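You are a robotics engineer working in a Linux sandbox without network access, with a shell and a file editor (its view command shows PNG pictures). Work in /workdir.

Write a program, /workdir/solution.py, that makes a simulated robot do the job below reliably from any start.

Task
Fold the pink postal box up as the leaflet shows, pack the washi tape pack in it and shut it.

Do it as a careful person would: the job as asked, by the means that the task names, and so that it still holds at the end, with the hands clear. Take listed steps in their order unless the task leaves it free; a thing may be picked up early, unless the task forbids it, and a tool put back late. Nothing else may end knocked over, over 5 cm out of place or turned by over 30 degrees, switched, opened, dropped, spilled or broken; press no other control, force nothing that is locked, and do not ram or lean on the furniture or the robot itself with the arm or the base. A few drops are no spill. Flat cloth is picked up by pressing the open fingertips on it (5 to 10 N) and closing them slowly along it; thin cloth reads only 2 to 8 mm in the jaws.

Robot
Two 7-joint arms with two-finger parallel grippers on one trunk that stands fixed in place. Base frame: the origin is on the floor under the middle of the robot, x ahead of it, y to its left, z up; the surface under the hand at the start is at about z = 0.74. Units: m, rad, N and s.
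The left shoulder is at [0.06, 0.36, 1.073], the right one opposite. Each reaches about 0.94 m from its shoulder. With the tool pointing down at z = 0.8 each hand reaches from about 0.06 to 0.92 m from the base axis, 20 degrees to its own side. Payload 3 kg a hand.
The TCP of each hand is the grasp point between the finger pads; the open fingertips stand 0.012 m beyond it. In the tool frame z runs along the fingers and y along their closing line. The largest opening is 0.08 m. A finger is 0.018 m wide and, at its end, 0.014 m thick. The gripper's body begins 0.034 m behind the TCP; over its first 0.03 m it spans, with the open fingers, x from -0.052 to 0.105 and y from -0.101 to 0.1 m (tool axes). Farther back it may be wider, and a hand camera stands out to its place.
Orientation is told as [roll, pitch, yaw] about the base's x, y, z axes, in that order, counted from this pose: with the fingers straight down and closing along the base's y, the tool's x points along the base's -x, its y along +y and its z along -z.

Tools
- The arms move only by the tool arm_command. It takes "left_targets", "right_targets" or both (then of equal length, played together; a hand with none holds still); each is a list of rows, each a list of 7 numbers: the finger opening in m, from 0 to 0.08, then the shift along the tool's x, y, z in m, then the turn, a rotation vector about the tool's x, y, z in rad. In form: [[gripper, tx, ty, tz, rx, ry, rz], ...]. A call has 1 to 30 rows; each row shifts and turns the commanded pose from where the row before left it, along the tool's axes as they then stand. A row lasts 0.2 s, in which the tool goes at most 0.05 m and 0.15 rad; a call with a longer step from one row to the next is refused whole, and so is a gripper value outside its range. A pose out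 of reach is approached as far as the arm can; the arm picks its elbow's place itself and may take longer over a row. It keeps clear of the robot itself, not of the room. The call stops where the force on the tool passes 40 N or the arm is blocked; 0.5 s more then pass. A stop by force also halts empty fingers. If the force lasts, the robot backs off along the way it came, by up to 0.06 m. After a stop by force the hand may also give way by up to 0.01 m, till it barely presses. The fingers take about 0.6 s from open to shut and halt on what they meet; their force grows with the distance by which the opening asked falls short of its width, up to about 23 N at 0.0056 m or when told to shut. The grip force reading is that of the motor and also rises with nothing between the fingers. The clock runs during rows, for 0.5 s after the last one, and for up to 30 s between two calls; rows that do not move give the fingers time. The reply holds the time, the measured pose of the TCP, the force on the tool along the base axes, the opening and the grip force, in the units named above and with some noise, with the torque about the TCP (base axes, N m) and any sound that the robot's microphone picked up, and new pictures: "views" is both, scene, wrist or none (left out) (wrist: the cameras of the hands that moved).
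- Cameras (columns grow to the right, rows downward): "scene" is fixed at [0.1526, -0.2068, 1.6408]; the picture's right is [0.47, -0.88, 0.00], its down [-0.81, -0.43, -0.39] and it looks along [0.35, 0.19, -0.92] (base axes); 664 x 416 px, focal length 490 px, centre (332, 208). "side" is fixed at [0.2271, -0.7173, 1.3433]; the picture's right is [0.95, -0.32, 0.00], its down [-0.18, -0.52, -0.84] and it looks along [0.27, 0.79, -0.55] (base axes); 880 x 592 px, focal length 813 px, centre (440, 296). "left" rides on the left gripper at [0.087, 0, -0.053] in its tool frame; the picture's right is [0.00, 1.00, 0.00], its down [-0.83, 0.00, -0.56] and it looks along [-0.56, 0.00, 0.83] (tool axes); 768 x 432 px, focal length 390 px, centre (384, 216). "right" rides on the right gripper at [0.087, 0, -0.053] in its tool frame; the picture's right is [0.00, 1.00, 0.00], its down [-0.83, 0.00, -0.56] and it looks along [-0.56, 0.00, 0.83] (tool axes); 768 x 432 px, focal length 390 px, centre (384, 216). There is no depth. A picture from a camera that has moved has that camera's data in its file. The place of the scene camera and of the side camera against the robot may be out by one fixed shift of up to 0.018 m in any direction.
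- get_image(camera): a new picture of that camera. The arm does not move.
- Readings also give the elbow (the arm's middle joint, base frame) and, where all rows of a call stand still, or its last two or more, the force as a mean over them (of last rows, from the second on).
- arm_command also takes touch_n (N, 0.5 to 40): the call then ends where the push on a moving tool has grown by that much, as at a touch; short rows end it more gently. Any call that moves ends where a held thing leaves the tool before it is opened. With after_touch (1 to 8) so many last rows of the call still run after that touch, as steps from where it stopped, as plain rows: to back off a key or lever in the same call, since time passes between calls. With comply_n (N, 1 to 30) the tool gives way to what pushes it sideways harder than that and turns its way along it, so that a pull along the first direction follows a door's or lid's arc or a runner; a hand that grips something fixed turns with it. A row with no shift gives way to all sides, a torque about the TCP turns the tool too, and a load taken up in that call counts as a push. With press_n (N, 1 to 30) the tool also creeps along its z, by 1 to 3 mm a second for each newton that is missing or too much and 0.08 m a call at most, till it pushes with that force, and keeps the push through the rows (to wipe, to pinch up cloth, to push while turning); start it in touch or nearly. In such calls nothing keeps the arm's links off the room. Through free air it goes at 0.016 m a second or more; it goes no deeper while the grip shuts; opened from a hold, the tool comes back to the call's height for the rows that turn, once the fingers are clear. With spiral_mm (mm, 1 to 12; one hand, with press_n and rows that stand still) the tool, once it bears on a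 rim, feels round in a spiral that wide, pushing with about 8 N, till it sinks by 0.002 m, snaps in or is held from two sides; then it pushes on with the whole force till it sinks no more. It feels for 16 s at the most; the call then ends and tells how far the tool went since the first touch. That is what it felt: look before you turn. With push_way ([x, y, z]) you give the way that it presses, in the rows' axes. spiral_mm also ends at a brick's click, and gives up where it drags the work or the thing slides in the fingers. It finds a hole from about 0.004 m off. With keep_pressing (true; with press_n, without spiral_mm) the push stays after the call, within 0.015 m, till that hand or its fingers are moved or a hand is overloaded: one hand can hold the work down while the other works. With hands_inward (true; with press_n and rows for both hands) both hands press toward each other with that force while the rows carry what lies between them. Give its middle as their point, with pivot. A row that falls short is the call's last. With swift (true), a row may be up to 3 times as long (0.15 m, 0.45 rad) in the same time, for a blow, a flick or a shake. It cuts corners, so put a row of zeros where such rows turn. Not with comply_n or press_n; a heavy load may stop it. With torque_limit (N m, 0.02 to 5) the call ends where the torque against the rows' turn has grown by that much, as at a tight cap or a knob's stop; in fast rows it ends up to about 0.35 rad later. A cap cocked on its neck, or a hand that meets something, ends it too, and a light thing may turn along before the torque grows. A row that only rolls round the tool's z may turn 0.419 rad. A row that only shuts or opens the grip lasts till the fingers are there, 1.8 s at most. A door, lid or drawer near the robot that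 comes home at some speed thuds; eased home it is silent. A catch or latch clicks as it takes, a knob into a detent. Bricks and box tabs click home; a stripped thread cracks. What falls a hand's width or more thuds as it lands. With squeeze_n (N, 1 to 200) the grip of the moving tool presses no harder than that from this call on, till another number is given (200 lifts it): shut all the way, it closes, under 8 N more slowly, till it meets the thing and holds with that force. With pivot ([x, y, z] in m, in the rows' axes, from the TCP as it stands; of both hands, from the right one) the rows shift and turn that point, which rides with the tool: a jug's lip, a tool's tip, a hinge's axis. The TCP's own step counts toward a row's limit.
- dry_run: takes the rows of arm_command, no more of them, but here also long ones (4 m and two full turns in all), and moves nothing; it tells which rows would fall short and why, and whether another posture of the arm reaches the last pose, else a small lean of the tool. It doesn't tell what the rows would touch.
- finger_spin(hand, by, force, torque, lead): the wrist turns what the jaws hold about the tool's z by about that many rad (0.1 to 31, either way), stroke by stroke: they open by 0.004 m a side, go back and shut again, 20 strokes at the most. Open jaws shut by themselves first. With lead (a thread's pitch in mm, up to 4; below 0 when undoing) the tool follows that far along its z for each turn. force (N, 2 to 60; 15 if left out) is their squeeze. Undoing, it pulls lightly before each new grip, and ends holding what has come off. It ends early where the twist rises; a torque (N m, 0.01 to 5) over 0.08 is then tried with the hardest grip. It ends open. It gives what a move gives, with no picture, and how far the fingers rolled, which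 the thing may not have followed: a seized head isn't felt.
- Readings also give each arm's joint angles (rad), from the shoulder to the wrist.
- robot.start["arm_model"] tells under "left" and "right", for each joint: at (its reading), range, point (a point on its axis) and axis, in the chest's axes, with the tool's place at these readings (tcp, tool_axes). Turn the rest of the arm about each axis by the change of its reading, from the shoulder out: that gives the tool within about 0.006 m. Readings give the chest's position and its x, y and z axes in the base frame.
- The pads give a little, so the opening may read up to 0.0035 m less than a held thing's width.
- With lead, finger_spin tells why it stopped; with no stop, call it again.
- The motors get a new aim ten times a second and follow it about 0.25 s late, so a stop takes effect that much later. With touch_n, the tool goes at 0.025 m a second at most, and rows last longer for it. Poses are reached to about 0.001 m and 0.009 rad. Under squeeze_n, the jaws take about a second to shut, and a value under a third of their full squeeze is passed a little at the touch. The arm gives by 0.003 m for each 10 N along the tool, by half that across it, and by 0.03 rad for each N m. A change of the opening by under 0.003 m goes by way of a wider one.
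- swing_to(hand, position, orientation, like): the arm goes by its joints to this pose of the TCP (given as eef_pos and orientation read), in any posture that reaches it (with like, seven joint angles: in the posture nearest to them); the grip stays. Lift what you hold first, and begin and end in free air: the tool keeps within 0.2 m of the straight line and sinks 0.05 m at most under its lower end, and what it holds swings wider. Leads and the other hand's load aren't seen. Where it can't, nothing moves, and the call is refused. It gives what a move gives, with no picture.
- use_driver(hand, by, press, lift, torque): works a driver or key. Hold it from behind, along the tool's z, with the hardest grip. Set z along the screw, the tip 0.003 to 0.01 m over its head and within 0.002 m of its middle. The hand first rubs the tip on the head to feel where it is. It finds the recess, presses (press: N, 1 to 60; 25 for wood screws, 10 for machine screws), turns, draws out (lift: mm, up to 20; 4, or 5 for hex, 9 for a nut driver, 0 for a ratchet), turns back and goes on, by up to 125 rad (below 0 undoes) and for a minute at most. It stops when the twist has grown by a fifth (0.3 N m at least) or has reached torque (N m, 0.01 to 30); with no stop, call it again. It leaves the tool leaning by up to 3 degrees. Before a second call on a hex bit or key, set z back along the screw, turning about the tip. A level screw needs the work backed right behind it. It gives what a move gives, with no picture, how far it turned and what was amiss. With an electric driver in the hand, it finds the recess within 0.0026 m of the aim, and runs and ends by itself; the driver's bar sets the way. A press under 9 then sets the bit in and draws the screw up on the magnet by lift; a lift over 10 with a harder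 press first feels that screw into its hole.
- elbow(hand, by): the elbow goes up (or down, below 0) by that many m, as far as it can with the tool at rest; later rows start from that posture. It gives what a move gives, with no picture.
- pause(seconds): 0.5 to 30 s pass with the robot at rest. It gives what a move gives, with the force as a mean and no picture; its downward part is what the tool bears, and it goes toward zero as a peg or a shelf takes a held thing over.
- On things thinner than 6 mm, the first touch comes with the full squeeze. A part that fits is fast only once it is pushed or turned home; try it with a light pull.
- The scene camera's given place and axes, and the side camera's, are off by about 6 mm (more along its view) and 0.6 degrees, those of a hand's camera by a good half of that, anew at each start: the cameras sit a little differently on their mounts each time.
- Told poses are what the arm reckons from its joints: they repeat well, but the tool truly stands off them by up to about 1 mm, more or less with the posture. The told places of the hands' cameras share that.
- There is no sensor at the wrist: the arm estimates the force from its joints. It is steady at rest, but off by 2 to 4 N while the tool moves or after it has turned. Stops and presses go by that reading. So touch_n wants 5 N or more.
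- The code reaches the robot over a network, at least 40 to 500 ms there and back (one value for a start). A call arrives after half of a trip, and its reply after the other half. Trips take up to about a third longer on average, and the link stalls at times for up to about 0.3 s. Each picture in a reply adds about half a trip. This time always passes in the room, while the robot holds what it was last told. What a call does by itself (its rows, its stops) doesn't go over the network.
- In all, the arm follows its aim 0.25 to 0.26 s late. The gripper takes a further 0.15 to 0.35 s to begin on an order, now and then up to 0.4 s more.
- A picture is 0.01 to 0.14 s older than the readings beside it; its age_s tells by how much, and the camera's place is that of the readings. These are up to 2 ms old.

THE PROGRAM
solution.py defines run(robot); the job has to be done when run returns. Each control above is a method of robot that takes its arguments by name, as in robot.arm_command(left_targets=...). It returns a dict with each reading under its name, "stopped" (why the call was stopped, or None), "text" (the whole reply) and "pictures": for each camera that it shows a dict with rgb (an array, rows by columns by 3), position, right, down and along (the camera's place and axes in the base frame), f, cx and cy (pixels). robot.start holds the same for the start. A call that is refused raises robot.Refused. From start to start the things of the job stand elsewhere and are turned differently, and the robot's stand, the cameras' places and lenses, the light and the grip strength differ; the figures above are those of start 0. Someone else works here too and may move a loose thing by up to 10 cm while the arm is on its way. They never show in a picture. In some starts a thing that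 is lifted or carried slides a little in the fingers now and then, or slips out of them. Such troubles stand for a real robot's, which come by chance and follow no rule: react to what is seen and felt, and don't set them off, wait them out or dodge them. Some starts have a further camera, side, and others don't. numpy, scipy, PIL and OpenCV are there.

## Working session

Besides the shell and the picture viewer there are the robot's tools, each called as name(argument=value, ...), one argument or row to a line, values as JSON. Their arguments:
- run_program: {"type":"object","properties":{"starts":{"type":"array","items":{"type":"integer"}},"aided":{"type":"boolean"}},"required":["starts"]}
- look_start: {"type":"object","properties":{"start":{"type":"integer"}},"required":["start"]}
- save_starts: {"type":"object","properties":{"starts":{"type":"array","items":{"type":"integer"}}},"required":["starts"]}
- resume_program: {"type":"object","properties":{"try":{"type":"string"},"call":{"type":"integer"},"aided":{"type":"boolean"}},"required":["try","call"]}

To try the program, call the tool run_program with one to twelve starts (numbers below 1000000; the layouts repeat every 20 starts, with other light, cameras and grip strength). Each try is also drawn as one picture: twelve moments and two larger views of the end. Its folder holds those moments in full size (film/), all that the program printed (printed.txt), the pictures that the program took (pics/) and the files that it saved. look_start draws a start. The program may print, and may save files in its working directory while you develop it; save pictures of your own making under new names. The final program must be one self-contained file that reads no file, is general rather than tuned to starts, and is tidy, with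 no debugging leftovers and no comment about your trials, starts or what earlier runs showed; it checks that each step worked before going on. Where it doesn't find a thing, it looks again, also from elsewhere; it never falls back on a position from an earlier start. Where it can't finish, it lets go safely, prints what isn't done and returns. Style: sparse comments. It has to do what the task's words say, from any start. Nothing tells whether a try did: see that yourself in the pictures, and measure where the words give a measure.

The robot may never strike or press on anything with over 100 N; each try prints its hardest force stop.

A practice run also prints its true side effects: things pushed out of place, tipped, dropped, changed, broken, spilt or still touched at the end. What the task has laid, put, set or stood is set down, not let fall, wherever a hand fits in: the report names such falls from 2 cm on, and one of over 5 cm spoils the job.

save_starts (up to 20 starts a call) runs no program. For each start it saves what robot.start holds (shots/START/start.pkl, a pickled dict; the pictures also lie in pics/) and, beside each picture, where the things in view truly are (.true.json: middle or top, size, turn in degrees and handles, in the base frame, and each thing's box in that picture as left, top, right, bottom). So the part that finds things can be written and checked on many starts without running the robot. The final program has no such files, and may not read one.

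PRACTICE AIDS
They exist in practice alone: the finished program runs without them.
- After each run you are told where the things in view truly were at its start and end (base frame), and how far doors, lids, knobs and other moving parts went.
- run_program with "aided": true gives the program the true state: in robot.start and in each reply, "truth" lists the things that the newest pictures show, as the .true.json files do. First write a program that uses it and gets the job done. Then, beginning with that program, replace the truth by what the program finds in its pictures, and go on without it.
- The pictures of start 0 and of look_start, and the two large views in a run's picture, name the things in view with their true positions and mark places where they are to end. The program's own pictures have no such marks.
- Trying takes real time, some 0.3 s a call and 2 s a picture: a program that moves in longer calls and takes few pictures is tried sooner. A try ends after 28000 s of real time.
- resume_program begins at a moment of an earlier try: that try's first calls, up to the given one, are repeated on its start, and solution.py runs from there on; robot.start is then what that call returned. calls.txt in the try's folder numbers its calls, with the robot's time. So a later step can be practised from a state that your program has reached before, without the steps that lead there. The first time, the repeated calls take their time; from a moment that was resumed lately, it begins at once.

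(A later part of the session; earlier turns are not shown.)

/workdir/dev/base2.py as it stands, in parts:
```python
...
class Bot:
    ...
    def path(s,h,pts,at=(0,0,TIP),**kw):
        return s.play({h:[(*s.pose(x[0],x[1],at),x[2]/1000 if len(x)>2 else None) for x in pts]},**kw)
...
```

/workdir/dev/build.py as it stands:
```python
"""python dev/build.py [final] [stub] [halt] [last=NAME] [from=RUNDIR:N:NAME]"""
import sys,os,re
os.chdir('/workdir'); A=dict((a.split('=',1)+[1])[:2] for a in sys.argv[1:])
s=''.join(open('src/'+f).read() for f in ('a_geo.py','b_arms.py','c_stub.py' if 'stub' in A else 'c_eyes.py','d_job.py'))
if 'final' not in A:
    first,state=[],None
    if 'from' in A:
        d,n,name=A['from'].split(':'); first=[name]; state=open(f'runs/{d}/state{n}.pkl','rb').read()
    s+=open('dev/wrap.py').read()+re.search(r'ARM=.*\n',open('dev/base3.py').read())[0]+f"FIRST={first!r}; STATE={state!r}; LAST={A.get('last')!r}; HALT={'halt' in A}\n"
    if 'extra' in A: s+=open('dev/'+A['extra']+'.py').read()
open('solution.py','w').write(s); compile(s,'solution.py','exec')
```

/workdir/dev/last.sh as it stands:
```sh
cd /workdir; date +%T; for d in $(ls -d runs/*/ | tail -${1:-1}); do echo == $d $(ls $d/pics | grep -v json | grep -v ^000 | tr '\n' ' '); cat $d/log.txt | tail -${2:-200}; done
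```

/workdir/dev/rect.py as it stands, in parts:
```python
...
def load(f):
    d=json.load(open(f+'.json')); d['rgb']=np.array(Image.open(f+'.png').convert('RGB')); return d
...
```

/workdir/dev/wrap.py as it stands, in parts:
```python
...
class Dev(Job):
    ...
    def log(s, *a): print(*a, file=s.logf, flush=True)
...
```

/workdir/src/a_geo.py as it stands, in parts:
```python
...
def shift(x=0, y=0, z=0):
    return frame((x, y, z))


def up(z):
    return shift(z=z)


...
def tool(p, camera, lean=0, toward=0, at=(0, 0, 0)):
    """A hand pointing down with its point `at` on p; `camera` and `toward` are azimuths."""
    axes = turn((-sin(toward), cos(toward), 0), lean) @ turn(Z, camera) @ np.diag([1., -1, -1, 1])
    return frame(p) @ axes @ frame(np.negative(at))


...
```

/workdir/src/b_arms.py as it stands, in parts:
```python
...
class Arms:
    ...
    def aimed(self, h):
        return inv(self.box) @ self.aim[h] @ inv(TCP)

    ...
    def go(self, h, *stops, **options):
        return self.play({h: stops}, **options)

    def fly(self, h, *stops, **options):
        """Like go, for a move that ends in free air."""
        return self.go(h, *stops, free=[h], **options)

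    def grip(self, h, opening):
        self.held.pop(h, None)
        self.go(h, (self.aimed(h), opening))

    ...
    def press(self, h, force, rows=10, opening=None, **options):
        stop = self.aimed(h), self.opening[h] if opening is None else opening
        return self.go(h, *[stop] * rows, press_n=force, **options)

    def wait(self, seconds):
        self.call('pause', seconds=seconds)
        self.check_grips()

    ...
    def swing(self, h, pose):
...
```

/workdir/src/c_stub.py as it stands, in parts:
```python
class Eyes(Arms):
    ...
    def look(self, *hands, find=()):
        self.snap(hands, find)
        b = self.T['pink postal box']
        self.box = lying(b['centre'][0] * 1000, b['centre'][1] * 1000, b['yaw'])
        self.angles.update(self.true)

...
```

```bash
cd /workdir && cat dev/wrap.py; grep -n "" runs/065_start0/log.txt | sed -n '/STEP folding the tuck/,$p' | cut -c1-330 | head -80; ls runs/065_start0
```

```text
# ---- development wrapper
import json, pickle, sys, time
LONG = {'front wall': 'front', 'back wall': 'back', 'tuck flap': 'tuck', 'lid': 'lid'}
for _s in SIDE:
    LONG.update({f'{_s} front ear': f'{_s} front ear', f'{_s} back ear': f'{_s} back ear', f'{_s} outer wall': f'{_s} wall', f'{_s} wall top': f'{_s} rim', f'{_s} inner wall': f'{_s} lining', f'{_s} lid wing': f'{_s} wing'})
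def short(n): return n if ' ' not in n else n[0] + {'wall': 'O', 'rim': 'T', 'lining': 'I', 'wing': 'w', 'front ear': 'fe', 'back ear': 'be'}[n.split(' ', 1)[1]]
def fm(v, d=0): return '[' + ' '.join(f'{x + 0:.{d}f}' for x in np.round(v, d)) + ']'
class Tap:
    def __init__(s, robot, dev): s._r = robot; s._d = dev; s.start = robot.start; s.Refused = robot.Refused
    def __getattr__(s, k):
        def f(**kw):
            r = getattr(s._r, k)(**kw); s._d.saw(k, kw, r); return r
        return f
class Dev(Job):
    def __init__(s, robot):
        s.T = {}; s.true = {}; s.shown = {}; s.n = 0; s.looks = []; s.logf = open('log.txt', 'w'); s.peak = {}
        tap = Tap(robot, s); s.note(robot.start)
        if 'arm_model' not in robot.start:
            tap.start = dict(robot.pause(seconds=.5), arm_model=ARM)
        super().__init__(tap)
    def log(s, *a): print(*a, file=s.logf, flush=True)
    def note(s, r):
        for t in r.get('truth') or []:
            s.T[t['name']] = t
            k = LONG.get(t['name'][16:])
            if k: s.true[k] = t['now']
    def saw(s, k, kw, r):
        s.n += 1; s.note(r)
        if k == 'get_image': return
        f = sys._getframe(3)
        while f.f_code.co_name in ('call', 'play', 'go', 'fly', 'grip', 'seize', 'press', 'wait', 'swing', 'park', 'around'): f = f.f_back
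        s.reply = r
        o = f"  {s.n}:{r['t']:.0f} {f.f_code.co_name}+{f.f_lineno - f.f_code.co_firstlineno}" + ('' if k == 'arm_command' else ' ' + k)
        for h in SIDE:
            if h + '_targets' in kw or (k == 'pause'):
                o += f" {h[0]}{fm(s.actual(h)[:3, 3], int(s.actual(h)[2, 3] < 4))} e{fm((s.actual(h) - s.aimed(h))[:3, 3], 1)} F{fm(s.box[:3, :3].T @ r[h + '_force'])} g{s.width(h):.1f}"
        b = s.T.get('pink postal box')
        if b: o += f" |{fm(put(inv(s.box), np.array(b['centre']) * 1000))} {wrap(b['yaw'] - yaw_of(s.box)):.0f}/{b['tilt']}"
        for n, a in s.true.items():
            if abs(a - s.shown.get(n, 0)) >= 2: o += f' {short(n)}={a:.0f}'; s.shown[n] = a
        known = ("stops so far", 't:', 'left_', 'right_', 'chest', 'left joints allow', 'right joints allow')
        o += ''.join(' !!' + l[:110] for l in r['text'].split('\n') if not l.startswith(known) and (k != 'swing_to' or r['stopped']))
        notes = {a: b for a, b in r.get('notes', {}).items() if a[1] != 'f' or a.endswith('table') or b > 25}
        if notes: o += ' {' + ' '.join(f'{a}={b:.0f}' for a, b in notes.items()) + '}'
        s.log(o)
    def snap(s, hands, find):
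        shots = {}
        for c in ('scene', *hands):
            shots[c] = s.robot.get_image(camera=c)['pictures'][c]
            if shots[c]: shots[c] = dict(shots[c], n=s.n)
        s.looks.append(dict(n=s.n, shots={c: p and {k: v for k, v in p.items() if k != 'rgb'} for c, p in shots.items()}, find=list(find), box=s.box, angles=dict(s.angles), pack=s.pack, T=dict(s.T), true=dict(s.true), locked=set(s.locked), step=getattr(s, 'step', ''),
                            reply={k: v for k, v in s.reply.items() if k not in ('pictures', 'truth')}))
        pickle.dump(s.looks, open('looks.pkl', 'wb'))
        return shots
    def attempt(s, name, do, done):
        if FIRST and not name.startswith(FIRST[0]): return True
        FIRST.clear(); s.step = name
        s.log('STEP', name, s.n, repr(dict(box=[round(float(x), 1) for x in (*s.box[:2, 3], yaw_of(s.box))], edge=s.edge and round(s.edge), end=s.end and round(s.end), holder=s.holder, locked=s.locked)))
        pickle.dump({k: v for k, v in vars(s).items() if k in KEEP}, open(f'state{s.n}.pkl', 'wb'))
        def did():
            try: do()
            except Trouble as e:
                s.log('TROUBLE', str(e)[:150])
                if 'side' in s.robot.start.get('pictures', {}) or 1:
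                    try: s.robot.get_image(camera='side')
                    except Exception: pass
                if HALT: raise SystemExit
                raise
        ok = super().attempt(name, did, done)
        if LAST and name.startswith(LAST): raise SystemExit
        return ok
KEEP = ('box', 'angles', 'pack', 'locked', 'edge', 'end', 'holder', 'grasp', 'resting', 'level', 'aim', 'doubt', 'held', 'opening', 'mounts', 'true', 'T', 'n')
_Job = Job
def run(robot):
    job = Dev(robot)
    if STATE: vars(job).update(pickle.loads(STATE))
    try: job.work(); job.log('DONE')
    except SystemExit: pass
    except Unfinished as e:
        job.log('UNFINISHED', str(e)[:60])
        try: job.withdraw()
        except Trouble: pass
203:STEP folding the tuck flap 281 {'box': [429.0, -120.0, -90.0], 'edge': 275, 'end': 225, 'holder': None, 'locked': {'right', 'left'}}
204:  282:506 view+3 swing_to |[0 -1 1] 0/0
205:  283:509 hover+3 swing_to |[0 -1 1] 0/0
206:  287:512 hold+6 r[88 -31 28] e[-0.2 -0.6 0.1] F[-1 -1 0] g39.9 |[0 0 1] 0/0
207:  288:513 hold+7 r[88 -30 28] e[-0.1 -0.1 0.0] F[-2 0 0] g6.5 |[0 0 1] 0/0
208:  289:515 carry+4 r[11 -50 28] e[0.6 0.7 0.5] F[0 0 0] g6.5 |[-79 -28 1] 5/0
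209:  290:518 view+3 swing_to |[1 0 1] 0/0
210:  293:521 raise_lid+10 swing_to |[0 0 1] 0/0
211:  294:522 raise_lid+11 l[-45 188 149] e[-0.1 0.1 -0.7] F[1 0 -2] g64.3 |[1 0 1] 0/0
212:  295:525 raise_lid+12 l[-45 184 78] e[-0.4 0.2 -0.2] F[0 0 -1] g28.3 |[1 0 1] 0/0
213:  296:528 raise_lid+13 l[-45 156 116] e[0.3 -1.6 0.0] F[0 2 -1] g5.6 |[0 1 1] 0/0 lid=-60 tuck=68 !!stopped in row 8 (left hand): the held thing left the tool; the commanded pose is now the measured one
214:  297:529 raise_lid+13 l[-45 157 116] e[-0.1 -0.6 0.3] F[0 0 0] g5.6 |[0 1 1] 0/0
215:  298:532 raise_lid+14 l[-44 151 118] e[0.7 -1.7 -0.5] F[1 0 -1] g17.5 |[0 1 1] 0/0 tuck=64
216:  299:533 raise_lid+16 l[-45 152 119] e[0.0 -0.4 0.3] F[-1 4 0] g1.5 |[0 1 1] 0/0 tuck=68
217:  300:536 raise_lid+17 l[-47 5 165] e[-1.8 2.9 1.8] F[-2 10 8] g3.2 |[-2 -6 2] 4/1 lid=15 tuck=51
218:  301:545 raise_lid+18 pause l[-47 5 164] e[-1.9 2.6 1.4] F[-2 10 7] g3.2 r[88 -31 28] e[0.2 -0.5 0.3] F[0 -8 0] g7.0 |[-2 -7 1] 4/0 rw=94
219:  302:546 raise_lid+19 l[-45 44 169] e[-0.2 -1.1 -0.1] F[0 -2 6] g1.5 |[0 0 1] 0/0 lid=2 tuck=57
220:  303:547 raise_lid+20 l[-45 44 168] e[0.4 -1.3 -1.1] F[0 -2 2] g30.4 |[0 1 1] 0/0 lid=-2
221:  304:548 raise_lid+21 l[-145 13 214] e[0.4 -0.9 0.0] F[1 0 1] g30.4 |[0 2 1] 0/0
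222:  305:550 release+3 r[88 -29 29] e[0.0 1.4 0.7] F[0 0 0] g30.4 |[0 2 1] 0/0
223:  306:552 rise+2 r[89 -31 158] e[0.4 -0.3 0.4] F[-1 -1 0] g30.4 |[0 2 1] 0/0
224:  307:555 view+3 swing_to |[0 2 1] 0/0
225:  308:559 view+3 swing_to |[0 2 1] 0/0
226:STEP shutting the lid 311 {'box': [402.0, -40.0, -85.0], 'edge': 275, 'end': 225, 'holder': None, 'locked': {'right', 'left'}}
227:  312:562 shut_lid+19 swing_to |[0 0 1] 0/0
228:  313:563 shut_lid+20 l[-200 28 215] e[0.5 0.2 0.0] F[2 2 -1] g44.5 |[0 0 1] 0/0
229:  316:566 shut_lid+24 swing_to |[0 0 1] 0/0
230:  317:567 shut_lid+25 l[1 71 167] e[1.2 -0.9 0.9] F[1 1 -2] g36.4 |[0 0 1] 0/0
231:  318:569 shut_lid+26 l[0 39 137] e[0.3 -0.4 1.0] F[2 1 0] g33.1 |[0 0 1] 0/0 lid=10 tuck=103
232:  319:572 shut_lid+27 l[0 46 128] e[0.2 -0.2 0.7] F[0 -1 0] g10.0 |[0 -14 1] 0/0 lid=2 tuck=162
233:  320:576 shut_lid+28 pause l[0 46 128] e[0.1 -0.3 0.8] F[1 0 0] g12.4 r[361 -3 220] e[0.0 0.1 -0.2] F[0 0 1] g30.4 |[-1 -14 1] 0/0 tuck=157
234:  321:578 shut_lid+29 l[0 39 141] e[0.5 0.1 0.3] F[0 1 -2] g34.9 |[0 -15 1] 0/0 lid=-0 tuck=104
235:  322:580 shut_lid+31 l[0 -12 108] e[0.1 -0.5 0.2] F[2 2 0] g27.4 |[1 -22 1] 0/0 lid=38 tuck=136
236:  323:583 shut_lid+32 l[1 -34 65] e[0.5 0.0 1.8] F[0 -3 4] g27.9 |[1 -19 1] 0/0 lid=76 tuck=146
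237:  324:584 shut_lid+34 l[1 -51 62] e[0.9 -0.4 0.6] F[0 -1 0] g55.5 |[2 -25 1] -2/0 lid=81 tuck=93
238:  325:586 shut_lid+35 l[0 -52 46] e[0.3 -0.3 0.7] F[0 -1 1] g55.4 |[2 -26 1] -2/0 lid=97 tuck=91
239:  326:587 shut_lid+36 l[0 -24 49] e[0.5 -0.3 1.5] F[1 -1 4] g0.0 |[2 -27 1] -2/0
240:  327:590 shut_lid+37 l[0 -24 48] e[0.4 0.4 0.3] F[-2 0 12] g0.0 |[2 -27 1] -2/0 lT=86
241:  328:592 shut_lid+38 l[0 -24 172] e[-0.6 0.2 -5.5] F[0 -1 0] g0.0 |[2 -28 1] -1/0 lid=55
242:  329:594 view+3 swing_to |[2 -28 1] -1/0
243:  330:596 view+3 swing_to |[2 -28 1] -1/0
244:  331:599 shut_lid+41 pause l[-200 30 215] e[0.5 0.1 0.0] F[-1 -1 0] g0.0 r[200 30 215] e[0.2 0.1 0.0] F[4 0 0] g30.4 |[2 -28 1] -1/0
245:  335:602 shut_lid+19 swing_to |[0 0 1] 0/0
246:  336:603 shut_lid+20 l[-203 55 215] e[0.4 0.1 0.0] F[0 0 -1] g44.2 |[0 0 1] 0/0
247:  339:607 shut_lid+24 swing_to |[0 0 1] 0/0
248:  340:608 shut_lid+25 l[0 -29 114] e[-0.1 -0.5 -0.6] F[-1 0 1] g46.4 |[0 0 1] 0/0
249:  341:611 shut_lid+26 l[0 39 136] e[0.4 -0.3 -0.4] F[1 0 0] g33.3 |[0 0 1] 0/0
250:  342:613 shut_lid+27 l[1 46 128] e[0.6 -0.1 0.0] F[2 -1 -1] g11.2 |[0 0 1] 0/0
251:  343:617 shut_lid+28 pause l[1 46 128] e[0.6 -0.2 0.1] F[1 0 -2] g11.2 r[359 31 220] e[-0.4 0.3 -0.2] F[1 0 0] g30.4 |[0 0 1] 0/0
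252:  344:619 shut_lid+29 l[1 38 141] e[0.6 -0.1 -0.2] F[0 0 -2] g34.5 |[0 0 1] 0/0
253:  345:622 shut_lid+31 l[0 -12 108] e[0.4 0.1 -0.4] F[1 0 -1] g27.4 |[-2 3 1] 0/0
254:  346:624 shut_lid+32 l[1 -33 73] e[1.3 0.3 10.0] F[-4 -2 28] g32.5 |[-2 2 1] 0/0 lid=75 tuck=83 front=84
255:  347:626 shut_lid+34 l[1 -50 61] e[0.8 0.0 0.4] F[2 1 1] g55.5 |[-1 -5 1] 1/0 lid=86 tuck=59
256:  348:628 shut_lid+35 l[1 -51 50] e[0.7 0.5 3.9] F[-2 0 13] g55.4 |[-1 -5 1] 1/0 lid=95 tuck=10
257:  349:629 shut_lid+36 l[1 -25 48] e[0.7 -0.5 1.1] F[1 -2 4] g0.0 |[-1 -5 1] 1/0 lid=98 tuck=-15
258:  350:632 shut_lid+37 l[1 -24 43] e[0.7 -0.2 -3.9] F[-2 0 13] g0.0 |[-1 -5 1] 1/0 lid=101 tuck=-43
259:  351:633 shut_lid+38 l[0 -24 168] e[-0.4 0.5 -5.8] F[0 -1 0] g0.0 |[-1 -5 1] 1/0 lid=59 tuck=-9
260:  352:636 view+3 swing_to |[-1 -5 1] 1/0
261:  353:638 view+3 swing_to |[-1 -5 1] 1/0
262:  354:641 shut_lid+41 pause l[-200 30 215] e[-0.4 -0.4 -0.1] F[0 0 0] g0.0 r[200 30 215] e[0.2 0.1 0.0] F[2 1 -1] g30.4 |[-1 -5 1] 1/0
263:  358:644 shut_lid+19 swing_to |[0 0 1] 0/0
264:  359:645 shut_lid+20 l[-198 38 215] e[-0.3 -0.3 0.0] F[0 -1 0] g43.7 |[0 0 1] 0/0
265:  362:647 shut_lid+24 swing_to |[0 0 1] 0/0
266:  363:648 shut_lid+25 l[0 -36 139] e[-0.4 -0.5 0.0] F[1 -1 1] g3.2 |[0 0 1] 0/0 tuck=-5
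267:  364:652 shut_lid+26 l[1 38 136] e[0.9 -0.5 -0.5] F[-1 0 -3] g33.1 |[0 0 1] 0/0 tuck=-1
268:  365:654 shut_lid+27 l[1 47 128] e[0.7 0.2 0.4] F[0 1 -1] g11.2 |[0 0 1] 0/0
269:  366:658 shut_lid+28 pause l[1 46 128] e[0.7 0.1 0.3] F[1 0 -1] g11.2 r[361 30 220] e[-0.5 -0.5 -0.1] F[1 0 -1] g30.4 |[0 0 1] 0/0
270:  367:660 shut_lid+29 l[1 38 141] e[1.1 -0.5 -0.1] F[0 0 -2] g35.2 |[0 0 1] 0/0
271:  368:663 shut_lid+31 l[1 -11 108] e[0.8 0.6 0.1] F[0 2 -1] g27.1 |[0 0 1] 0/0 lid=64
272:  369:665 shut_lid+32 l[1 -33 63] e[1.3 0.4 0.0] F[0 -1 1] g27.1 |[0 -2 1] 0/0 lid=96
273:  370:666 shut_lid+34 l[1 -51 60] e[1.4 -0.8 -0.6] F[2 -1 0] g55.0 |[1 -4 1] 0/0 lid=91 tuck=9
274:  371:668 shut_lid+35 l[1 -51 50] e[0.8 0.3 4.4] F[-3 -1 14] g55.0 |[0 -4 1] 0/0 lid=95
275:  372:669 shut_lid+36 l[1 -24 48] e[1.4 -0.1 0.9] F[-1 -3 3] g0.0 |[1 -5 1] 0/0 lid=99 tuck=-26
276:  373:672 shut_lid+37 l[2 -24 44] e[1.5 0.0 -3.2] F[-2 1 15] g0.0 |[1 -5 1] 0/0 lid=101 tuck=-43
277:  374:674 shut_lid+38 l[1 -24 168] e[-0.6 0.2 -5.7] F[1 1 -2] g0.0 |[0 -5 1] 0/0 lid=60 tuck=-9
278:  375:676 view+3 swing_to |[0 -5 1] 0/0
279:  376:678 view+3 swing_to |[0 -5 1] 0/0
280:  377:682 shut_lid+41 pause l[-200 30 215] e[0.1 0.0 -0.3] F[0 -1 -1] g0.0 r[200 30 215] e[0.0 0.0 0.0] F[3 0 -1] g30.4 |[0 -5 1] 0/0
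281:  381:685 shut_lid+19 swing_to |[0 0 1] 0/0
282:  382:686 shut_lid+20 l[-199 35 215] e[0.3 0.0 -0.3] F[-1 -1 -1] g43.9 |[0 0 1] 0/0
calls.txt
film
film.png
log.txt
looks.pkl
pics
printed.txt
solution.py
state0.pkl
state102.pkl
state122.pkl
state132.pkl
state15.pkl
state155.pkl
state165.pkl
state186.pkl
state219.pkl
state233.pkl
state261.pkl
state27.pkl
state281.pkl
state311.pkl
state78.pkl
```

```bash
cd /workdir && cat runs/050_start*/log.txt 2>/dev/null | tail -25 | cut -c1-300; ls runs/050_start*; ls runs/049*; ls runs/045*; cat runs/050_start*/printed.txt | tail -30 | cut -c1-300
```

```text
swing right 405 [ 0.6 -0.5 -0.8  2.7 -0.5  0.8 -0.5] [-0.  0.  0.  0.  0. -0. -0.] 
swing left 409 [-0.1  0.6  1.   1.7 -0.   1.4 -0.6] [-0.  0.  0. -0. -0.  0.  0.] 
[5:411] at l[ 0 59 163] e[0.1 -0.3 -0.1] F[1 -2 -2] g41.5 |box[0 -0 1] 0/0 F=90 B=91 lfe=90 lbe=90 lO=90 lT=92 lI=88 rO=89 rT=88 lid=-4 lw=97 rw=98 tk=68
[6:413] folded l[ 0 39 137] e[0.2 0.1 0.7] F[2 -2 0] g32.8 |box[0 -0 1] 0/0 lid=1 tk=110
[7:415] pinched l[ 0 50 128] e[0.1 0.3 1.2] F[0 -3 2] g4.6 |box[0 4 1] 0/0 lid=3 tk=172
[10:421] eased l[ 0 39 141] e[0.5 -0 0.1] F[2 -4 -2] g34.7 |box[0 -8 1] -1/0 lid=-6 tk=107
[11:424] half l[-0 -11 109] e[-0.2 0.9 0.4] F[0 -2 -1] g27.0 |box[ 0 -15 1] 0/0 lid=32 tk=137
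[12:425] near l[ 0 -28 86] e[0.1 -0.5 1.2] F[-2 -1 1] g27.7 |box[ 1 -14 1] 0/0 lid=53 tk=140
[14:427] in l[ 0 -33 64] e[0.1 0.4 1 ] F[-1 -2 3] g28.1 |box[ 1 -12 1] 0/0 lid=71 tk=146
[16:428] loose l[-0 -50 61] e[-0.5 -0 0.2] F[0 -2 -1] g55.3 |box[ 0 -16 1] 1/0 lid=76 tk=100
[17:430] home l[ 0 -51 46] e[0.3 0.3 0.4] F[-0 -4 2] g55.3 |box[ 1 -16 1] 1/0 lid=92
[18:431] over l[ 1 -25 49] e[0.5 -0.6 1.4] F[1 -5 5] g0.0 |box[ 1 -18 1] 0/0
[19:434] press l[ 1 -24 48] e[0 0 0] F[-1 -5 16] g0.0 |box[ 1 -18 1] 0/0
[22:436] off l[-0 -24 82] e[-1 0.3 -5.9] F[1 -3 -2] g0.0 |box[ 1 -18 1] 0/0
[23:447] pause |box[ 1 -18 1] 0/0
[24:447] end |box[ 1 -18 1] 0/0
calls.txt
film
film.png
joints.txt
log.txt
pics
printed.txt
solution.py
calls.txt
film
film.png
joints.txt
log.txt
pics
printed.txt
solution.py
calls.txt
film
film.png
joints.txt
log.txt
pics
printed.txt
solution.py
```

```bash
cd /workdir && grep -o "^ *[0-9]*:[0-9]* [a-z_]*+[0-9]*\| back=[-0-9]*" runs/065_start0/log.txt | grep -B1 back= | paste - - - | head -30; cat runs/050_start*/printed.txt | head -20; cat runs/050_start*/joints.txt | tail -5 | cut -c1-400; tail -12 runs/049*/log.txt | cut -c1-250; tail -14 runs/045*/log.txt | cut -c1-250; python - <<'E'
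import json
T=json.load(open('shots/0/pics/000_scene.true.json')) if __import__('os').path.exists('shots/0/pics/000_scene.true.json') else None
import glob; print(glob.glob('shots/0/*')+glob.glob('shots/0/pics/*'))
if T:
    for t in (T if isinstance(T,list) else T.get('things',[])): print(str(t)[:400])
E
```

```text
  91:155 fold_back+27	 back=2	--
  94:163 pleat+8	 back=147	  95:193 fold_back+33
 back=152	  96:196 pleat+8	 back=88
--	  98:198 fold_back+36	 back=84
--	  110:213 hold+7	 back=80
--	  143:265 hold+7	 back=78
--	  150:277 fold_ear+15	 back=82
--	  152:283 fold_ear+17	 back=79
--	  177:323 fold_side+28	 back=82
--	  180:331 fold_side+32	 back=84
[[0.243, 0.572, 0.651, 2.229, -0.548, 0.55, -0.168], [0.571, -0.496, -0.717, 2.74, -0.436, 0.833, -0.571]]
[[0.248, 0.572, 0.644, 2.231, -0.555, 0.543, -0.161], [0.571, -0.496, -0.717, 2.74, -0.436, 0.833, -0.571]]
[[0.248, 0.572, 0.644, 2.231, -0.555, 0.543, -0.161], [0.571, -0.496, -0.717, 2.74, -0.436, 0.833, -0.571]]
[[0.187, 0.49, 0.721, 2.253, -0.476, 0.595, -0.209], [0.571, -0.496, -0.717, 2.74, -0.436, 0.833, -0.571]]
[[0.188, 0.49, 0.721, 2.253, -0.476, 0.595, -0.211], [0.571, -0.496, -0.717, 2.74, -0.436, 0.833, -0.571]]
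[5:411] at l[ 0 59 163] e[0.1 -0.3 -0.1] F[1 -2 -2] g41.5 |box[0 -0 1] 0/0 F=90 B=91 lfe=90 lbe=90 lO=90 lT=92 lI=88 rO=89 rT=88 lid=-4 lw=97 rw=98 tk=68
[6:413] folded l[ 0 39 137] e[0.2 0.1 0.7] F[2 -2 0] g32.8 |box[0 -0 1] 0/0 lid=1 tk=110
[7:416] pinched l[-0 50 128] e[-0 -0 1.3] F[-0 -2 2] g5.3 |box[0 2 1] 0/0 tk=172
[10:422] eased l[ 0 39 141] e[0.3 0.6 0.1] F[1 -5 -2] g34.8 |box[-1 -6 1] 0/0 lid=-4 tk=105
[11:425] half l[-0 -2 107] e[-0.1 -0.4 0.3] F[-1 -1 -1] g47.3 |box[-0 -22 1] 0/0 lid=11 tk=118
[12:426] near l[ 1 -17 90] e[0.7 0.2 3.1] F[-1 -2 6] g47.8 |box[ 1 -21 6] 0/6 lid=39
[14:428] in l[ 0 -25 68] e[0.2 -0.4 1.1] F[2 -2 2] g47.6 |box[ 1 -14 1] 0/0 lid=55 tk=124
[16:430] loose l[ 0 -43 61] e[0.3 -0.2 1 ] F[-1 -4 2] g55.1 |box[ 1 -23 1] 0/0 lid=73 tk=111
[17:431] home l[ 1 -43 52] e[0.7 1.1 5.5] F[-1 -4 12] g57.5 |box[ 1 -21 2] 0/2 lid=86 tk=106
[20:434] off l[-1 -44 86] e[-0.9 -0.1 0.3] F[1 -1 -1] g54.7 |box[ 0 -25 1] 0/0 lid=49 tk=102
[21:444] pause |box[ 0 -25 1] 0/0
[22:444] end |box[ 0 -25 1] 0/0
swing right 405 [ 0.6 -0.5 -0.8  2.7 -0.5  0.8 -0.5] [-0.  0.  0.  0.  0. -0. -0.] 
swing left 409 [-0.1  0.7  0.9  1.7 -0.   1.4 -0.6] [ 0. -0. -0. -0.  0.  0. -0.] 
[6:412] folded l[ 1 44 132] e[0.5 0.4 -0.1] F[2 -4 2] g44.9 |box[1 -0 1] 0/0 F=90 B=91 lfe=90 rfe=90 rbe=90 lO=90 lT=92 lI=88 rO=89 rT=88 rI=91 lid=5 lw=97 rw=98 tk=117
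[7:414] gripped l[-0 29 134] e[-0.3 0.6 -0.7] F[-0 -0 0] g27.4 |box[-0 7 1] 0/0 lid=13 tk=111
[9:416] near l[ 0 -28 86] e[0.4 -0 -0.4] F[-1 -2 1] g26.9 |box[1 16 1] 0/0 lid=63 tk=75
[11:417] in l[ 0 -34 64] e[0.2 0.4 -0.2] F[1 -2 0] g26.9 |box[1 18 1] 0/0 lid=76 tk=70
[13:419] loose l[ 0 -51 62] e[0.1 -0.1 -0.3] F[1 -1 -0] g51.2 |box[1 15 1] -1/0 lid=80 tk=68
[14:420] home l[ 0 -53 48] e[0.3 0.4 4.7] F[-4 -4 14] g51.0 |box[2 15 1] -1/0 lid=88 tk=31
[17:423] off l[ 0 -52 51] e[0.4 0.6 -1 ] F[1 -3 -1] g51.0 |box[2 15 1] -1/0 tk=50
[18:434] pause |box[2 15 1] -1/0
[19:434] end |box[2 15 1] -1/0
['shots/0/start.pkl', 'shots/0/pics', 'shots/0/pics/000_scene.png', 'shots/0/pics/000_left.json', 'shots/0/pics/000_left.png', 'shots/0/pics/000_side.true.json', 'shots/0/pics/000_scene.json', 'shots/0/pics/000_scene.true.json', 'shots/0/pics/000_right.true.json', 'shots/0/pics/000_right.png', 'shots/0/pics/000_left.true.json', 'shots/0/pics/000_side.json', 'shots/0/pics/000_right.json', 'shots/0/pics/000_side.png']
{'name': 'pink postal box', 'centre': [0.399, -0.103, 0.741], 'size': [0.181, 0.107, 0.002], 'yaw': -75.0, 'tilt': 0, 'foot_top_z': [0.74, 0.742], 'box': [293, 231, 401, 308]}
{'name': 'washi tape pack', 'centre': [0.577, 0.136, 0.75], 'size': [0.124, 0.044, 0.02], 'yaw': 153.0, 'tilt': 0, 'foot_top_z': [0.74, 0.76], 'box': [254, 117, 316, 166]}
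{'name': 'pink postal box inside', 'top': [0.403, -0.102, 0.742], 'size': [0.142, 0.081], 'yaw': -75.0}
{'name': 'pink postal box left lid wing', 'centre': [0.525, 0.034, 0.741], 'handles': [[0.533, 0.05, 0.741]], 'moves': 'turns', 'axis': [0.97, 0.25, 0.0], 'pivot': [0.527, 0.016, 0.741], 'now': 0.0, 'shut_open': [90.0, 0.0], 'box': [305, 166, 330, 209]}
{'name': 'pink postal box left back ear', 'centre': [0.445, 0.024, 0.741], 'handles': [[0.436, 0.041, 0.741]], 'moves': 'turns', 'axis': [0.97, 0.25, 0.0], 'pivot': [0.452, 0.003, 0.741], 'now': 0.0, 'shut_open': [90.0, 0.0], 'box': [286, 208, 315, 230]}
{'name': 'letter peg', 'centre': [0.53, -0.45, 0.767], 'size': [0.016, 0.016, 0.042], 'yaw': -90.0, 'tilt': 0, 'foot_top_z': [0.746, 0.788], 'box': [546, 282, 565, 298]}
{'name': 'pink postal box left inner wall', 'centre': [0.357, 0.059, 0.741], 'handles': [[0.353, 0.075, 0.741]], 'moves': 'turns', 'axis': [0.97, 0.25, 0.0], 'pivot': [0.363, 0.036, 0.741], 'now': 0.0, 'shut_open': [90.0, 0.0], 'box': [243, 222, 281, 276]}
{'name': 'letter peg', 'centre': [0.475, -0.45, 0.767], 'size': [0.016, 0.016, 0.042], 'yaw': -90.0, 'tilt': 0, 'foot_top_z': [0.746, 0.788], 'box': [536, 310, 555, 326]}
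{'name': 'pink postal box left wall top', 'centre': [0.364, 0.034, 0.741], 'moves': 'turns', 'axis': [0.97, 0.25, 0.0], 'pivot': [0.364, 0.032, 0.741], 'now': 0.0, 'shut_open': [90.0, 0.0], 'box': [266, 226, 284, 277]}
{'name': 'pink postal box left outer wall', 'centre': [0.37, 0.009, 0.741], 'moves': 'turns', 'axis': [0.97, 0.25, 0.0], 'pivot': [0.376, -0.015, 0.741], 'now': 0.0, 'shut_open': [90.0, 0.0], 'box': [268, 225, 308, 284]}
{'name': 'letter rack', 'centre': [0.475, -0.45, 0.75], 'size': [0.056, 0.16, 0.02], 'yaw': -90.0, 'tilt': 0, 'foot_top_z': [0.74, 0.76], 'box': [508, 273, 572, 370]}
{'name': 'letter peg', 'centre': [0.42, -0.45, 0.767], 'size': [0.016, 0.016, 0.042], 'yaw': -90.0, 'tilt': 0, 'foot_top_z': [0.746, 0.788], 'box': [526, 339, 545, 354]}
{'name': 'pink postal box lid', 'centre': [0.548, -0.064, 0.741], 'moves': 'turns', 'axis': [0.25, -0.97, 0.0], 'pivot': [0.497, -0.077, 0.741], 'now': -0.0, 'shut_open': [90.0, 0.0], 'box': [318, 164, 411, 228]}
{'name': 'pink postal box tuck flap', 'centre': [0.619, -0.046, 0.741], 'handles': [[0.632, -0.042, 0.741]], 'moves': 'turns', 'axis': [0.25, -0.97, 0.0], 'pivot': [0.599, -0.051, 0.741], 'now': -0.0, 'shut_open': [90.0, 0.0], 'box': [333, 149, 411, 181]}
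{'name': 'pink postal box back wall', 'centre': [0.474, -0.083, 0.741], 'moves': 'turns', 'axis': [0.25, -0.97, 0.0], 'pivot': [0.451, -0.089, 0.741], 'now': -0.0, 'shut_open': [90.0, 0.0], 'box': [309, 209, 404, 252]}
{'name': 'pink postal box right inner wall', 'centre': [0.441, -0.264, 0.741], 'handles': [[0.445, -0.28, 0.741]], 'moves': 'turns', 'axis': [-0.97, -0.25, 0.0], 'pivot': [0.435, -0.242, 0.741], 'now': 0.0, 'shut_open': [90.0, 0.0], 'box': [419, 260, 453, 318]}
```

```bash
cd /workdir && cat > dev/x2.py <<'E'
def run(robot):
    j=Dev(robot); vars(j).update({k:v for k,v in pickle.loads(STATE).items() if k not in ('aim','doubt','opening','held')}); j.opening={L:0,R:30}
    def show(t=''): j.log('    ',t,{k:round(v,1) for k,v in j.true.items() if k in ('back','front','lid','tuck','left wing','right wing')})
    j.look(L,R); show()
    j.grip(R,0)
    def f(v,z=38): return tool((30,v,z),0,35,90,(0,13,0))
    j.swing(R,shift(60,60,100)@f(80)); j.fly(R,shift(0,0,40)@f(80),f(72))
    j.look(L,R)
    j.press(L,20,3,keep_pressing=True)
    for v in (62,60,58,57,56,55,54,53,52,51):
        j.go(R,f(v),f(v),f(v),step=3); show(v)
    j.wait(5); show()
    j.go(R,f(70),step=3); show('off')
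    j.wait(2); show()
    j.fly(L,up(5)@j.aimed(L),up(60)@j.aimed(L)); show('L off')
    j.wait(10); show()
E
python dev/build.py stub from=065_start0:311:shut extra=x2
```

```text
(no output)
```

resume_program(
  try="065_start0",
  call=327,
  aided=true,
)

```text
start 0: the program crashed; ended at 594 s after 6 calls; force stops 1, the hardest at 40 N; side effects: post box lid is still touched; picture: runs/066_start0/film.png
truly, at the start (base frame, m): pink postal box middle [0.399, -0.103, 0.741], turned -75.0 degrees; washi tape pack middle [0.577, 0.136, 0.75], turned 153.0 degrees; pink postal box inside top [0.403, -0.102, 0.742], turned -75.0 degrees; pink postal box left lid wing middle [0.525, 0.034, 0.741], turned to 0.0 degrees (shut 90.0, open 0.0); pink postal box left back ear middle [0.445, 0.024, 0.741], turned to 0.0 degrees (shut 90.0, open 0.0); letter peg middle [0.53, -0.45, 0.767], turned -90.0 degrees; pink postal box left inner wall middle [0.357, 0.059, 0.741], turned to 0.0 degrees (shut 90.0, open 0.0); letter peg middle [0.475, -0.45, 0.767], turned -90.0 degrees; pink postal box left wall top middle [0.364, 0.034, 0.741], turned to 0.0 degrees (shut 90.0, open 0.0); pink postal box left outer wall middle [0.37, 0.009, 0.741], turned to 0.0 degrees (shut 90.0, open 0.0); letter rack middle [0.475, -0.45, 0.75], turned -90.0 degrees; letter peg middle [0.42, -0.45, 0.767], turned -90.0 degrees; pink postal box lid middle [0.548, -0.064, 0.741], turned to -0.0 degrees (shut 90.0, open 0.0); pink postal box tuck flap middle [0.619, -0.046, 0.741], turned to -0.0 degrees (shut 90.0, open 0.0); pink postal box back wall middle [0.474, -0.083, 0.741], turned to -0.0 degrees (shut 90.0, open 0.0); pink postal box right inner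 wall middle [0.441, -0.264, 0.741], turned to 0.0 degrees (shut 90.0, open 0.0)
truly, at the end (base frame, m): pink postal box middle [0.37, -0.042, 0.741], turned -83.0 degrees; washi tape pack middle [0.376, -0.044, 0.752], turned 99.0 degrees; pink postal box inside top [0.374, -0.041, 0.742], turned -83.0 degrees; pink postal box lid middle [0.377, -0.041, 0.787], turned to 98.3 degrees (shut 90.0, open 0.0); pink postal box back wall middle [0.426, -0.035, 0.765], turned to 83.9 degrees (shut 90.0, open 0.0); pink postal box tuck flap middle [0.326, -0.047, 0.764], turned to 91.2 degrees (shut 90.0, open 0.0); pink postal box front wall middle [0.317, -0.048, 0.765], turned to 89.6 degrees (shut 90.0, open 0.0); pink postal box right lid wing middle [0.385, -0.122, 0.769], turned to 93.3 degrees (shut 90.0, open 0.0); pink postal box left lid wing middle [0.365, 0.039, 0.769], turned to 94.6 degrees (shut 90.0, open 0.0); pink postal box right wall top middle [0.381, -0.13, 0.789], turned to 87.2 degrees (shut 90.0, open 0.0); pink postal box left wall top middle [0.36, 0.046, 0.789], turned to 86.9 degrees (shut 90.0, open 0.0); pink postal box right inner wall middle [0.381, -0.127, 0.766], turned to 92.0 degrees (shut 90.0, open 0.0); pink postal box left inner wall middle [0.36, 0.043, 0.766], turned to 92.2 degrees (shut 90.0, open 0.0); pink postal box right outer wall middle [0.381, -0.132, 0.765], turned to 89.4 degrees (shut 90.0, open 0.0); pink postal box right back ear middle [0.414, -0.126, 0.766], turned to 89.4 degrees (shut 90.0, open 0.0); pink postal box left outer wall middle [0.359, 0.049, 0.765], turned to 89.4 degrees (shut 90.0, open 0.0)
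truly, parts that move: pink postal box left lid wing turns from 90 (shut) to 0 (open) degrees: 0 at the start, -0.1 to 162.1 on the way, 94.6 at the end; pink postal box left back ear turns from 90 (shut) to 0 (open) degrees: 0 at the start, -35 to 150.9 on the way, 89.4 at the end; pink postal box left inner wall turns from 90 (shut) to 0 (open) degrees: 0 at the start, 0 to 108.4 on the way, 92.2 at the end; pink postal box left wall top turns from 90 (shut) to 0 (open) degrees: 0 at the start, 0 to 88.7 on the way, 86.9 at the end; pink postal box left outer wall turns from 90 (shut) to 0 (open) degrees: 0 at the start, -0.6 to 90.5 on the way, 89.4 at the end; pink postal box lid turns from 90 (shut) to 0 (open) degrees: -0 at the start, -111.6 to 98.4 on the way, 98.3 at the end; pink postal box tuck flap turns from 90 (shut) to 0 (open) degrees: -0 at the start, -0 to 158.1 on the way, 91.2 at the end; pink postal box back wall turns from 90 (shut) to 0 (open) degrees: -0 at the start, -0.1 to 154.1 on the way, 83.9 at the end
Traceback (most recent call last):
  File "solution.py", line 995, in run
    j.swing(R,shift(60,60,100)@f(80)); j.fly(R,shift(0,0,40)@f(80),f(72))
                                       ~~~~~^^^^^^^^^^^^^^^^^^^^^^^^^^^^^
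  File "solution.py", line 287, in fly
    return self.go(h, *stops, free=[h], **options)
           ~~~~~~~^^^^^^^^^^^^^^^^^^^^^^^^^^^^^^^^
  File "solution.py", line 283, in go
    return self.play({h: stops}, **options)
           ~~~~~~~~~^^^^^^^^^^^^^^^^^^^^^^^
  File "solution.py", line 269, in play
    raise Trouble(self.reply['stopped'] or 'a pose is out of reach')
<run_path>.Trouble: stopped in row 4 (right hand): the force on the tool passed its limit at 40 N (the readings are from after the stop); the commanded pose is now the measured one
```

```bash
cd /workdir && sh dev/last.sh 1 60 | cut -c1-250
```

```text
03:20:50
== runs/066_start0/ 372_scene.png 373_left.png 374_right.png
      {'left wing': 94.6, 'lid': 98.3, 'tuck': 91.4, 'back': 83.8, 'right wing': 93.3, 'front': 89.6}
  315:589 run+4 r[361 14 221] e[-0.1 -0.2 0.2] F[1 2 -1] g0.0 |[0 0 1] 0/0 lw=95 lbe=89 lI=92 lT=87 lO=89 lid=98 tuck=91 back=84 rI=92 rbe=89 rT=87 rw=93 rO=89 rfe=90 front=90 lfe=90
  316:592 run+6 swing_to |[0 0 1] 0/0
  317:594 run+6 r[54 114 92] e[23.8 31.4 61.4] F[3 1 -1] g13.9 |[-1 -1 1] 0/0 !!stopped in row 4 (right hand): the force on the tool passed its limit at 40 N (the readings are from after the
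```

```bash
cd /workdir && cat > dev/x2.py <<'E'
def run(robot):
    j=Dev(robot); vars(j).update({k:v for k,v in pickle.loads(STATE).items() if k not in ('aim','doubt','opening','held')}); j.opening={L:0,R:30}
    def show(t=''): j.log('    ',t,{k:round(v,1) for k,v in j.true.items() if k in ('back','front','lid','tuck','left wing','right wing')})
    j.look(L,R); show()
    j.grip(R,0)
    def f(v,z=38): return tool((30,v,z),90,30,90,(-9,0,0))
    j.go(L,tool((0,-24,50),180),tool((0,-34,50),-135),tool((0,-34,50),-90)); show()
    j.swing(R,shift(60,60,100)@f(80)); j.fly(R,shift(0,0,40)@f(80),f(72))
    j.look(L,R)
    j.press(L,20,3,keep_pressing=True)
    for v in (62,60,58,57,56,55,54,53,52,51):
        j.go(R,f(v),f(v),f(v),step=3); show(v)
    j.wait(5); show()
    j.go(R,f(70),step=3); show('off')
    j.wait(2); show()
    j.fly(L,up(5)@j.aimed(L),up(60)@j.aimed(L)); show('L off')
    j.wait(10); show()
E
python dev/build.py stub from=065_start0:311:shut extra=x2
```

```text
(no output)
```

resume_program(
  try="065_start0",
  call=327,
  aided=true,
)

```text
start 0: the program ran to its end; ended at 639 s after 26 calls; force stops 0; side effects: none; picture: runs/067_start0/film.png
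truly, at the start (base frame, m): pink postal box middle [0.399, -0.103, 0.741], turned -75.0 degrees; washi tape pack middle [0.577, 0.136, 0.75], turned 153.0 degrees; pink postal box inside top [0.403, -0.102, 0.742], turned -75.0 degrees; pink postal box left lid wing middle [0.525, 0.034, 0.741], turned to 0.0 degrees (shut 90.0, open 0.0); pink postal box left back ear middle [0.445, 0.024, 0.741], turned to 0.0 degrees (shut 90.0, open 0.0); letter peg middle [0.53, -0.45, 0.767], turned -90.0 degrees; pink postal box left inner wall middle [0.357, 0.059, 0.741], turned to 0.0 degrees (shut 90.0, open 0.0); letter peg middle [0.475, -0.45, 0.767], turned -90.0 degrees; pink postal box left wall top middle [0.364, 0.034, 0.741], turned to 0.0 degrees (shut 90.0, open 0.0); pink postal box left outer wall middle [0.37, 0.009, 0.741], turned to 0.0 degrees (shut 90.0, open 0.0); letter rack middle [0.475, -0.45, 0.75], turned -90.0 degrees; letter peg middle [0.42, -0.45, 0.767], turned -90.0 degrees; pink postal box lid middle [0.548, -0.064, 0.741], turned to -0.0 degrees (shut 90.0, open 0.0); pink postal box tuck flap middle [0.619, -0.046, 0.741], turned to -0.0 degrees (shut 90.0, open 0.0); pink postal box back wall middle [0.474, -0.083, 0.741], turned to -0.0 degrees (shut 90.0, open 0.0); pink postal box right inner wall middle [0.441, -0.264, 0.741], turned to 0.0 degrees (shut 90.0, open 0.0)
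truly, at the end (base frame, m): pink postal box middle [0.333, -0.033, 0.741], turned -74.0 degrees; pink postal box back wall middle [0.384, -0.019, 0.765], turned to 89.5 degrees (shut 90.0, open 0.0); pink postal box lid middle [0.335, -0.033, 0.798], turned to 80.9 degrees (shut 90.0, open 0.0); pink postal box right back ear middle [0.386, -0.11, 0.764], turned to 89.5 degrees (shut 90.0, open 0.0); pink postal box tuck flap middle [0.284, -0.047, 0.786], turned to 96.3 degrees (shut 90.0, open 0.0); pink postal box right wall top middle [0.357, -0.119, 0.789], turned to 87.1 degrees (shut 90.0, open 0.0); pink postal box right lid wing middle [0.352, -0.113, 0.781], turned to 93.3 degrees (shut 90.0, open 0.0); pink postal box right inner wall middle [0.356, -0.116, 0.766], turned to 92.0 degrees (shut 90.0, open 0.0); pink postal box front wall middle [0.281, -0.048, 0.765], turned to 89.5 degrees (shut 90.0, open 0.0); pink postal box right outer wall middle [0.357, -0.121, 0.765], turned to 89.4 degrees (shut 90.0, open 0.0); pink postal box left lid wing middle [0.308, 0.044, 0.781], turned to 94.6 degrees (shut 90.0, open 0.0); pink postal box left wall top middle [0.309, 0.052, 0.789], turned to 86.9 degrees (shut 90.0, open 0.0); pink postal box left inner wall middle [0.31, 0.049, 0.766], turned to 92.2 degrees (shut 90.0, open 0.0); pink postal box left back ear middle [0.338, 0.06, 0.764], turned to 89.5 degrees (shut 90.0, open 0.0); pink postal box left outer wall middle [0.308, 0.054, 0.765], turned to 89.4 degrees (shut 90.0, open 0.0); leaflet middle [0.784, -0.065, 0.873], turned -90.0 degrees
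truly, parts that move: pink postal box left lid wing turns from 90 (shut) to 0 (open) degrees: 0 at the start, 0 to 94.6 on the way, 94.6 at the end; pink postal box left back ear turns from 90 (shut) to 0 (open) degrees: 0 at the start, 0 to 89.5 on the way, 89.5 at the end; pink postal box left inner wall turns from 90 (shut) to 0 (open) degrees: 0 at the start, 0 to 92.2 on the way, 92.2 at the end; pink postal box left wall top turns from 90 (shut) to 0 (open) degrees: 0 at the start, 0 to 86.9 on the way, 86.9 at the end; pink postal box left outer wall turns from 90 (shut) to 0 (open) degrees: 0 at the start, 0 to 89.4 on the way, 89.4 at the end; pink postal box lid turns from 90 (shut) to 0 (open) degrees: -0 at the start, -0 to 98.3 on the way, 80.9 at the end; pink postal box tuck flap turns from 90 (shut) to 0 (open) degrees: -0 at the start, -0 to 102.5 on the way, 96.3 at the end; pink postal box back wall turns from 90 (shut) to 0 (open) degrees: -0 at the start, -0 to 91.5 on the way, 89.5 at the end
```

```bash
cd /workdir && sh dev/last.sh 1 60 | cut -c1-250
```

```text
03:21:52
== runs/067_start0/ 373_scene.png 374_left.png 375_right.png 380_scene.png 381_left.png 382_right.png
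      {'left wing': 94.4, 'lid': 98.3, 'tuck': 91.4, 'back': 83.8, 'right wing': 93.3, 'front': 89.6}
  315:589 run+4 r[361 14 221] e[-0.1 -0.2 0.2] F[1 2 -1] g0.0 |[0 0 1] 0/0 lw=94 lbe=89 lI=92 lT=87 lO=89 lid=98 tuck=91 back=84 rI=93 rbe=89 rT=87 rw=93 rO=89 rfe=90 front=90 lfe=90
  316:592 run+6 l[1 -33 48] e[0.8 1.2 -2.2] F[0 1 6] g0.0 |[-12 -38 1] 9/0 lid=95 tuck=94 back=87
      {'left wing': 94.4, 'lid': 95.1, 'tuck': 94.3, 'back': 87.2, 'right wing': 93.3, 'front': 89.6}
  317:596 run+7 swing_to |[-12 -38 1] 9/0
  318:597 run+7 r[28 80 34] e[-1.6 -0.1 0.0] F[3 2 -1] g0.0 |[-12 -38 1] 9/0
  322:599 run+9 l[13 3 47] e[0.6 1.1 -2.6] F[-8 -1 21] g0.0 |[0 0 1] 0/0
  323:605 run+11 r[31 71 34] e[1.0 1.2 0.7] F[5 5 -2] g0.0 |[0 0 1] 0/0
     62 {'left wing': 94.6, 'lid': 95.0, 'tuck': 95.1, 'back': 87.5, 'right wing': 93.3, 'front': 89.6}
  324:606 run+11 r[31 70 34] e[1.0 2.2 0.3] F[5 6 -1] g0.0 |[0 0 1] 0/0
     60 {'left wing': 94.6, 'lid': 94.1, 'tuck': 96.2, 'back': 88.4, 'right wing': 93.3, 'front': 89.6}
  325:608 run+11 r[31 69 34] e[1.3 2.9 0.6] F[6 9 -3] g0.0 |[0 0 1] 0/0 tuck=97 back=89
     58 {'left wing': 94.6, 'lid': 93.3, 'tuck': 97.2, 'back': 89.2, 'right wing': 93.3, 'front': 89.6}
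  326:609 run+11 r[31 68 34] e[1.1 3.3 0.8] F[5 10 -3] g0.0 |[0 0 1] 0/0 lid=93
     57 {'left wing': 94.6, 'lid': 93.1, 'tuck': 97.7, 'back': 89.5, 'right wing': 93.3, 'front': 89.6}
  327:610 run+11 r[31 68 34] e[1.0 3.8 0.6] F[6 11 -2] g0.0 |[0 0 1] 0/0
     56 {'left wing': 94.6, 'lid': 92.9, 'tuck': 98.2, 'back': 89.8, 'right wing': 93.3, 'front': 89.6}
  328:612 run+11 r[31 66 34] e[1.3 3.5 0.7] F[6 13 -3] g0.0 |[0 0 1] 0/0 tuck=99
     55 {'left wing': 94.6, 'lid': 92.0, 'tuck': 99.4, 'back': 90.7, 'right wing': 93.3, 'front': 89.6}
  329:613 run+11 r[31 66 34] e[1.5 3.9 0.8] F[6 14 -4] g0.0 |[0 0 1] 0/0
     54 {'left wing': 94.6, 'lid': 91.7, 'tuck': 100.0, 'back': 91.1, 'right wing': 93.3, 'front': 89.6}
  330:614 run+11 r[32 65 34] e[1.8 4.4 0.5] F[5 16 -4] g0.0 |[0 0 1] 0/0 back=91
     53 {'left wing': 94.6, 'lid': 91.5, 'tuck': 100.5, 'back': 91.3, 'right wing': 93.3, 'front': 89.6}
  331:615 run+11 r[32 65 34] e[1.5 5.2 0.5] F[6 16 -2] g0.0 |[0 0 1] 0/0
     52 {'left wing': 94.6, 'lid': 91.5, 'tuck': 100.8, 'back': 91.4, 'right wing': 93.3, 'front': 89.6}
  332:616 run+11 r[32 64 34] e[2.3 5.6 0.8] F[4 17 -4] g0.0 |[0 0 1] 0/0
     51 {'left wing': 94.6, 'lid': 91.5, 'tuck': 101.1, 'back': 91.4, 'right wing': 93.3, 'front': 89.5}
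  333:622 run+12 pause l[14 -1 47] e[0.8 -3.9 -0.4] F[-6 -11 21] g0.0 r[32 64 34] e[2.5 5.4 0.7] F[4 17 -5] g0.0 |[1 0 1] 0/0 tuck=102
      {'left wing': 94.6, 'lid': 91.5, 'tuck': 102.5, 'back': 91.5, 'right wing': 93.3, 'front': 89.5}
  334:624 run+13 r[30 78 34] e[-0.5 0.6 0.9] F[4 1 -1] g0.0 |[1 0 1] 0/0
     off {'left wing': 94.6, 'lid': 93.2, 'tuck': 101.2, 'back': 89.7, 'right wing': 93.3, 'front': 89.5}
  335:627 run+14 pause l[14 1 47] e[1.3 -2.3 -0.1] F[-3 -8 21] g0.0 r[30 78 34] e[-0.3 0.5 0.9] F[4 1 -1] g0.0 |[1 0 1] 0/0
      {'left wing': 94.6, 'lid': 93.5, 'tuck': 101.7, 'back': 89.5, 'right wing': 93.3, 'front': 89.5}
  336:628 run+15 l[11 3 98] e[-1.4 0.3 -9.5] F[-1 0 1] g0.0 |[-3 2 1] 0/0 lid=81 tuck=96
     L off {'left wing': 94.6, 'lid': 80.9, 'tuck': 96.3, 'back': 89.5, 'right wing': 93.3, 'front': 89.5}
  337:639 run+16 pause l[12 3 98] e[0.2 -0.4 0.3] F[-3 -1 1] g0.0 r[30 79 34] e[0.0 0.8 0.5] F[3 2 -1] g0.0 |[-3 2 1] 0/0
      {'left wing': 94.6, 'lid': 80.9, 'tuck': 96.3, 'back': 89.5, 'right wing': 93.3, 'front': 89.5}
```

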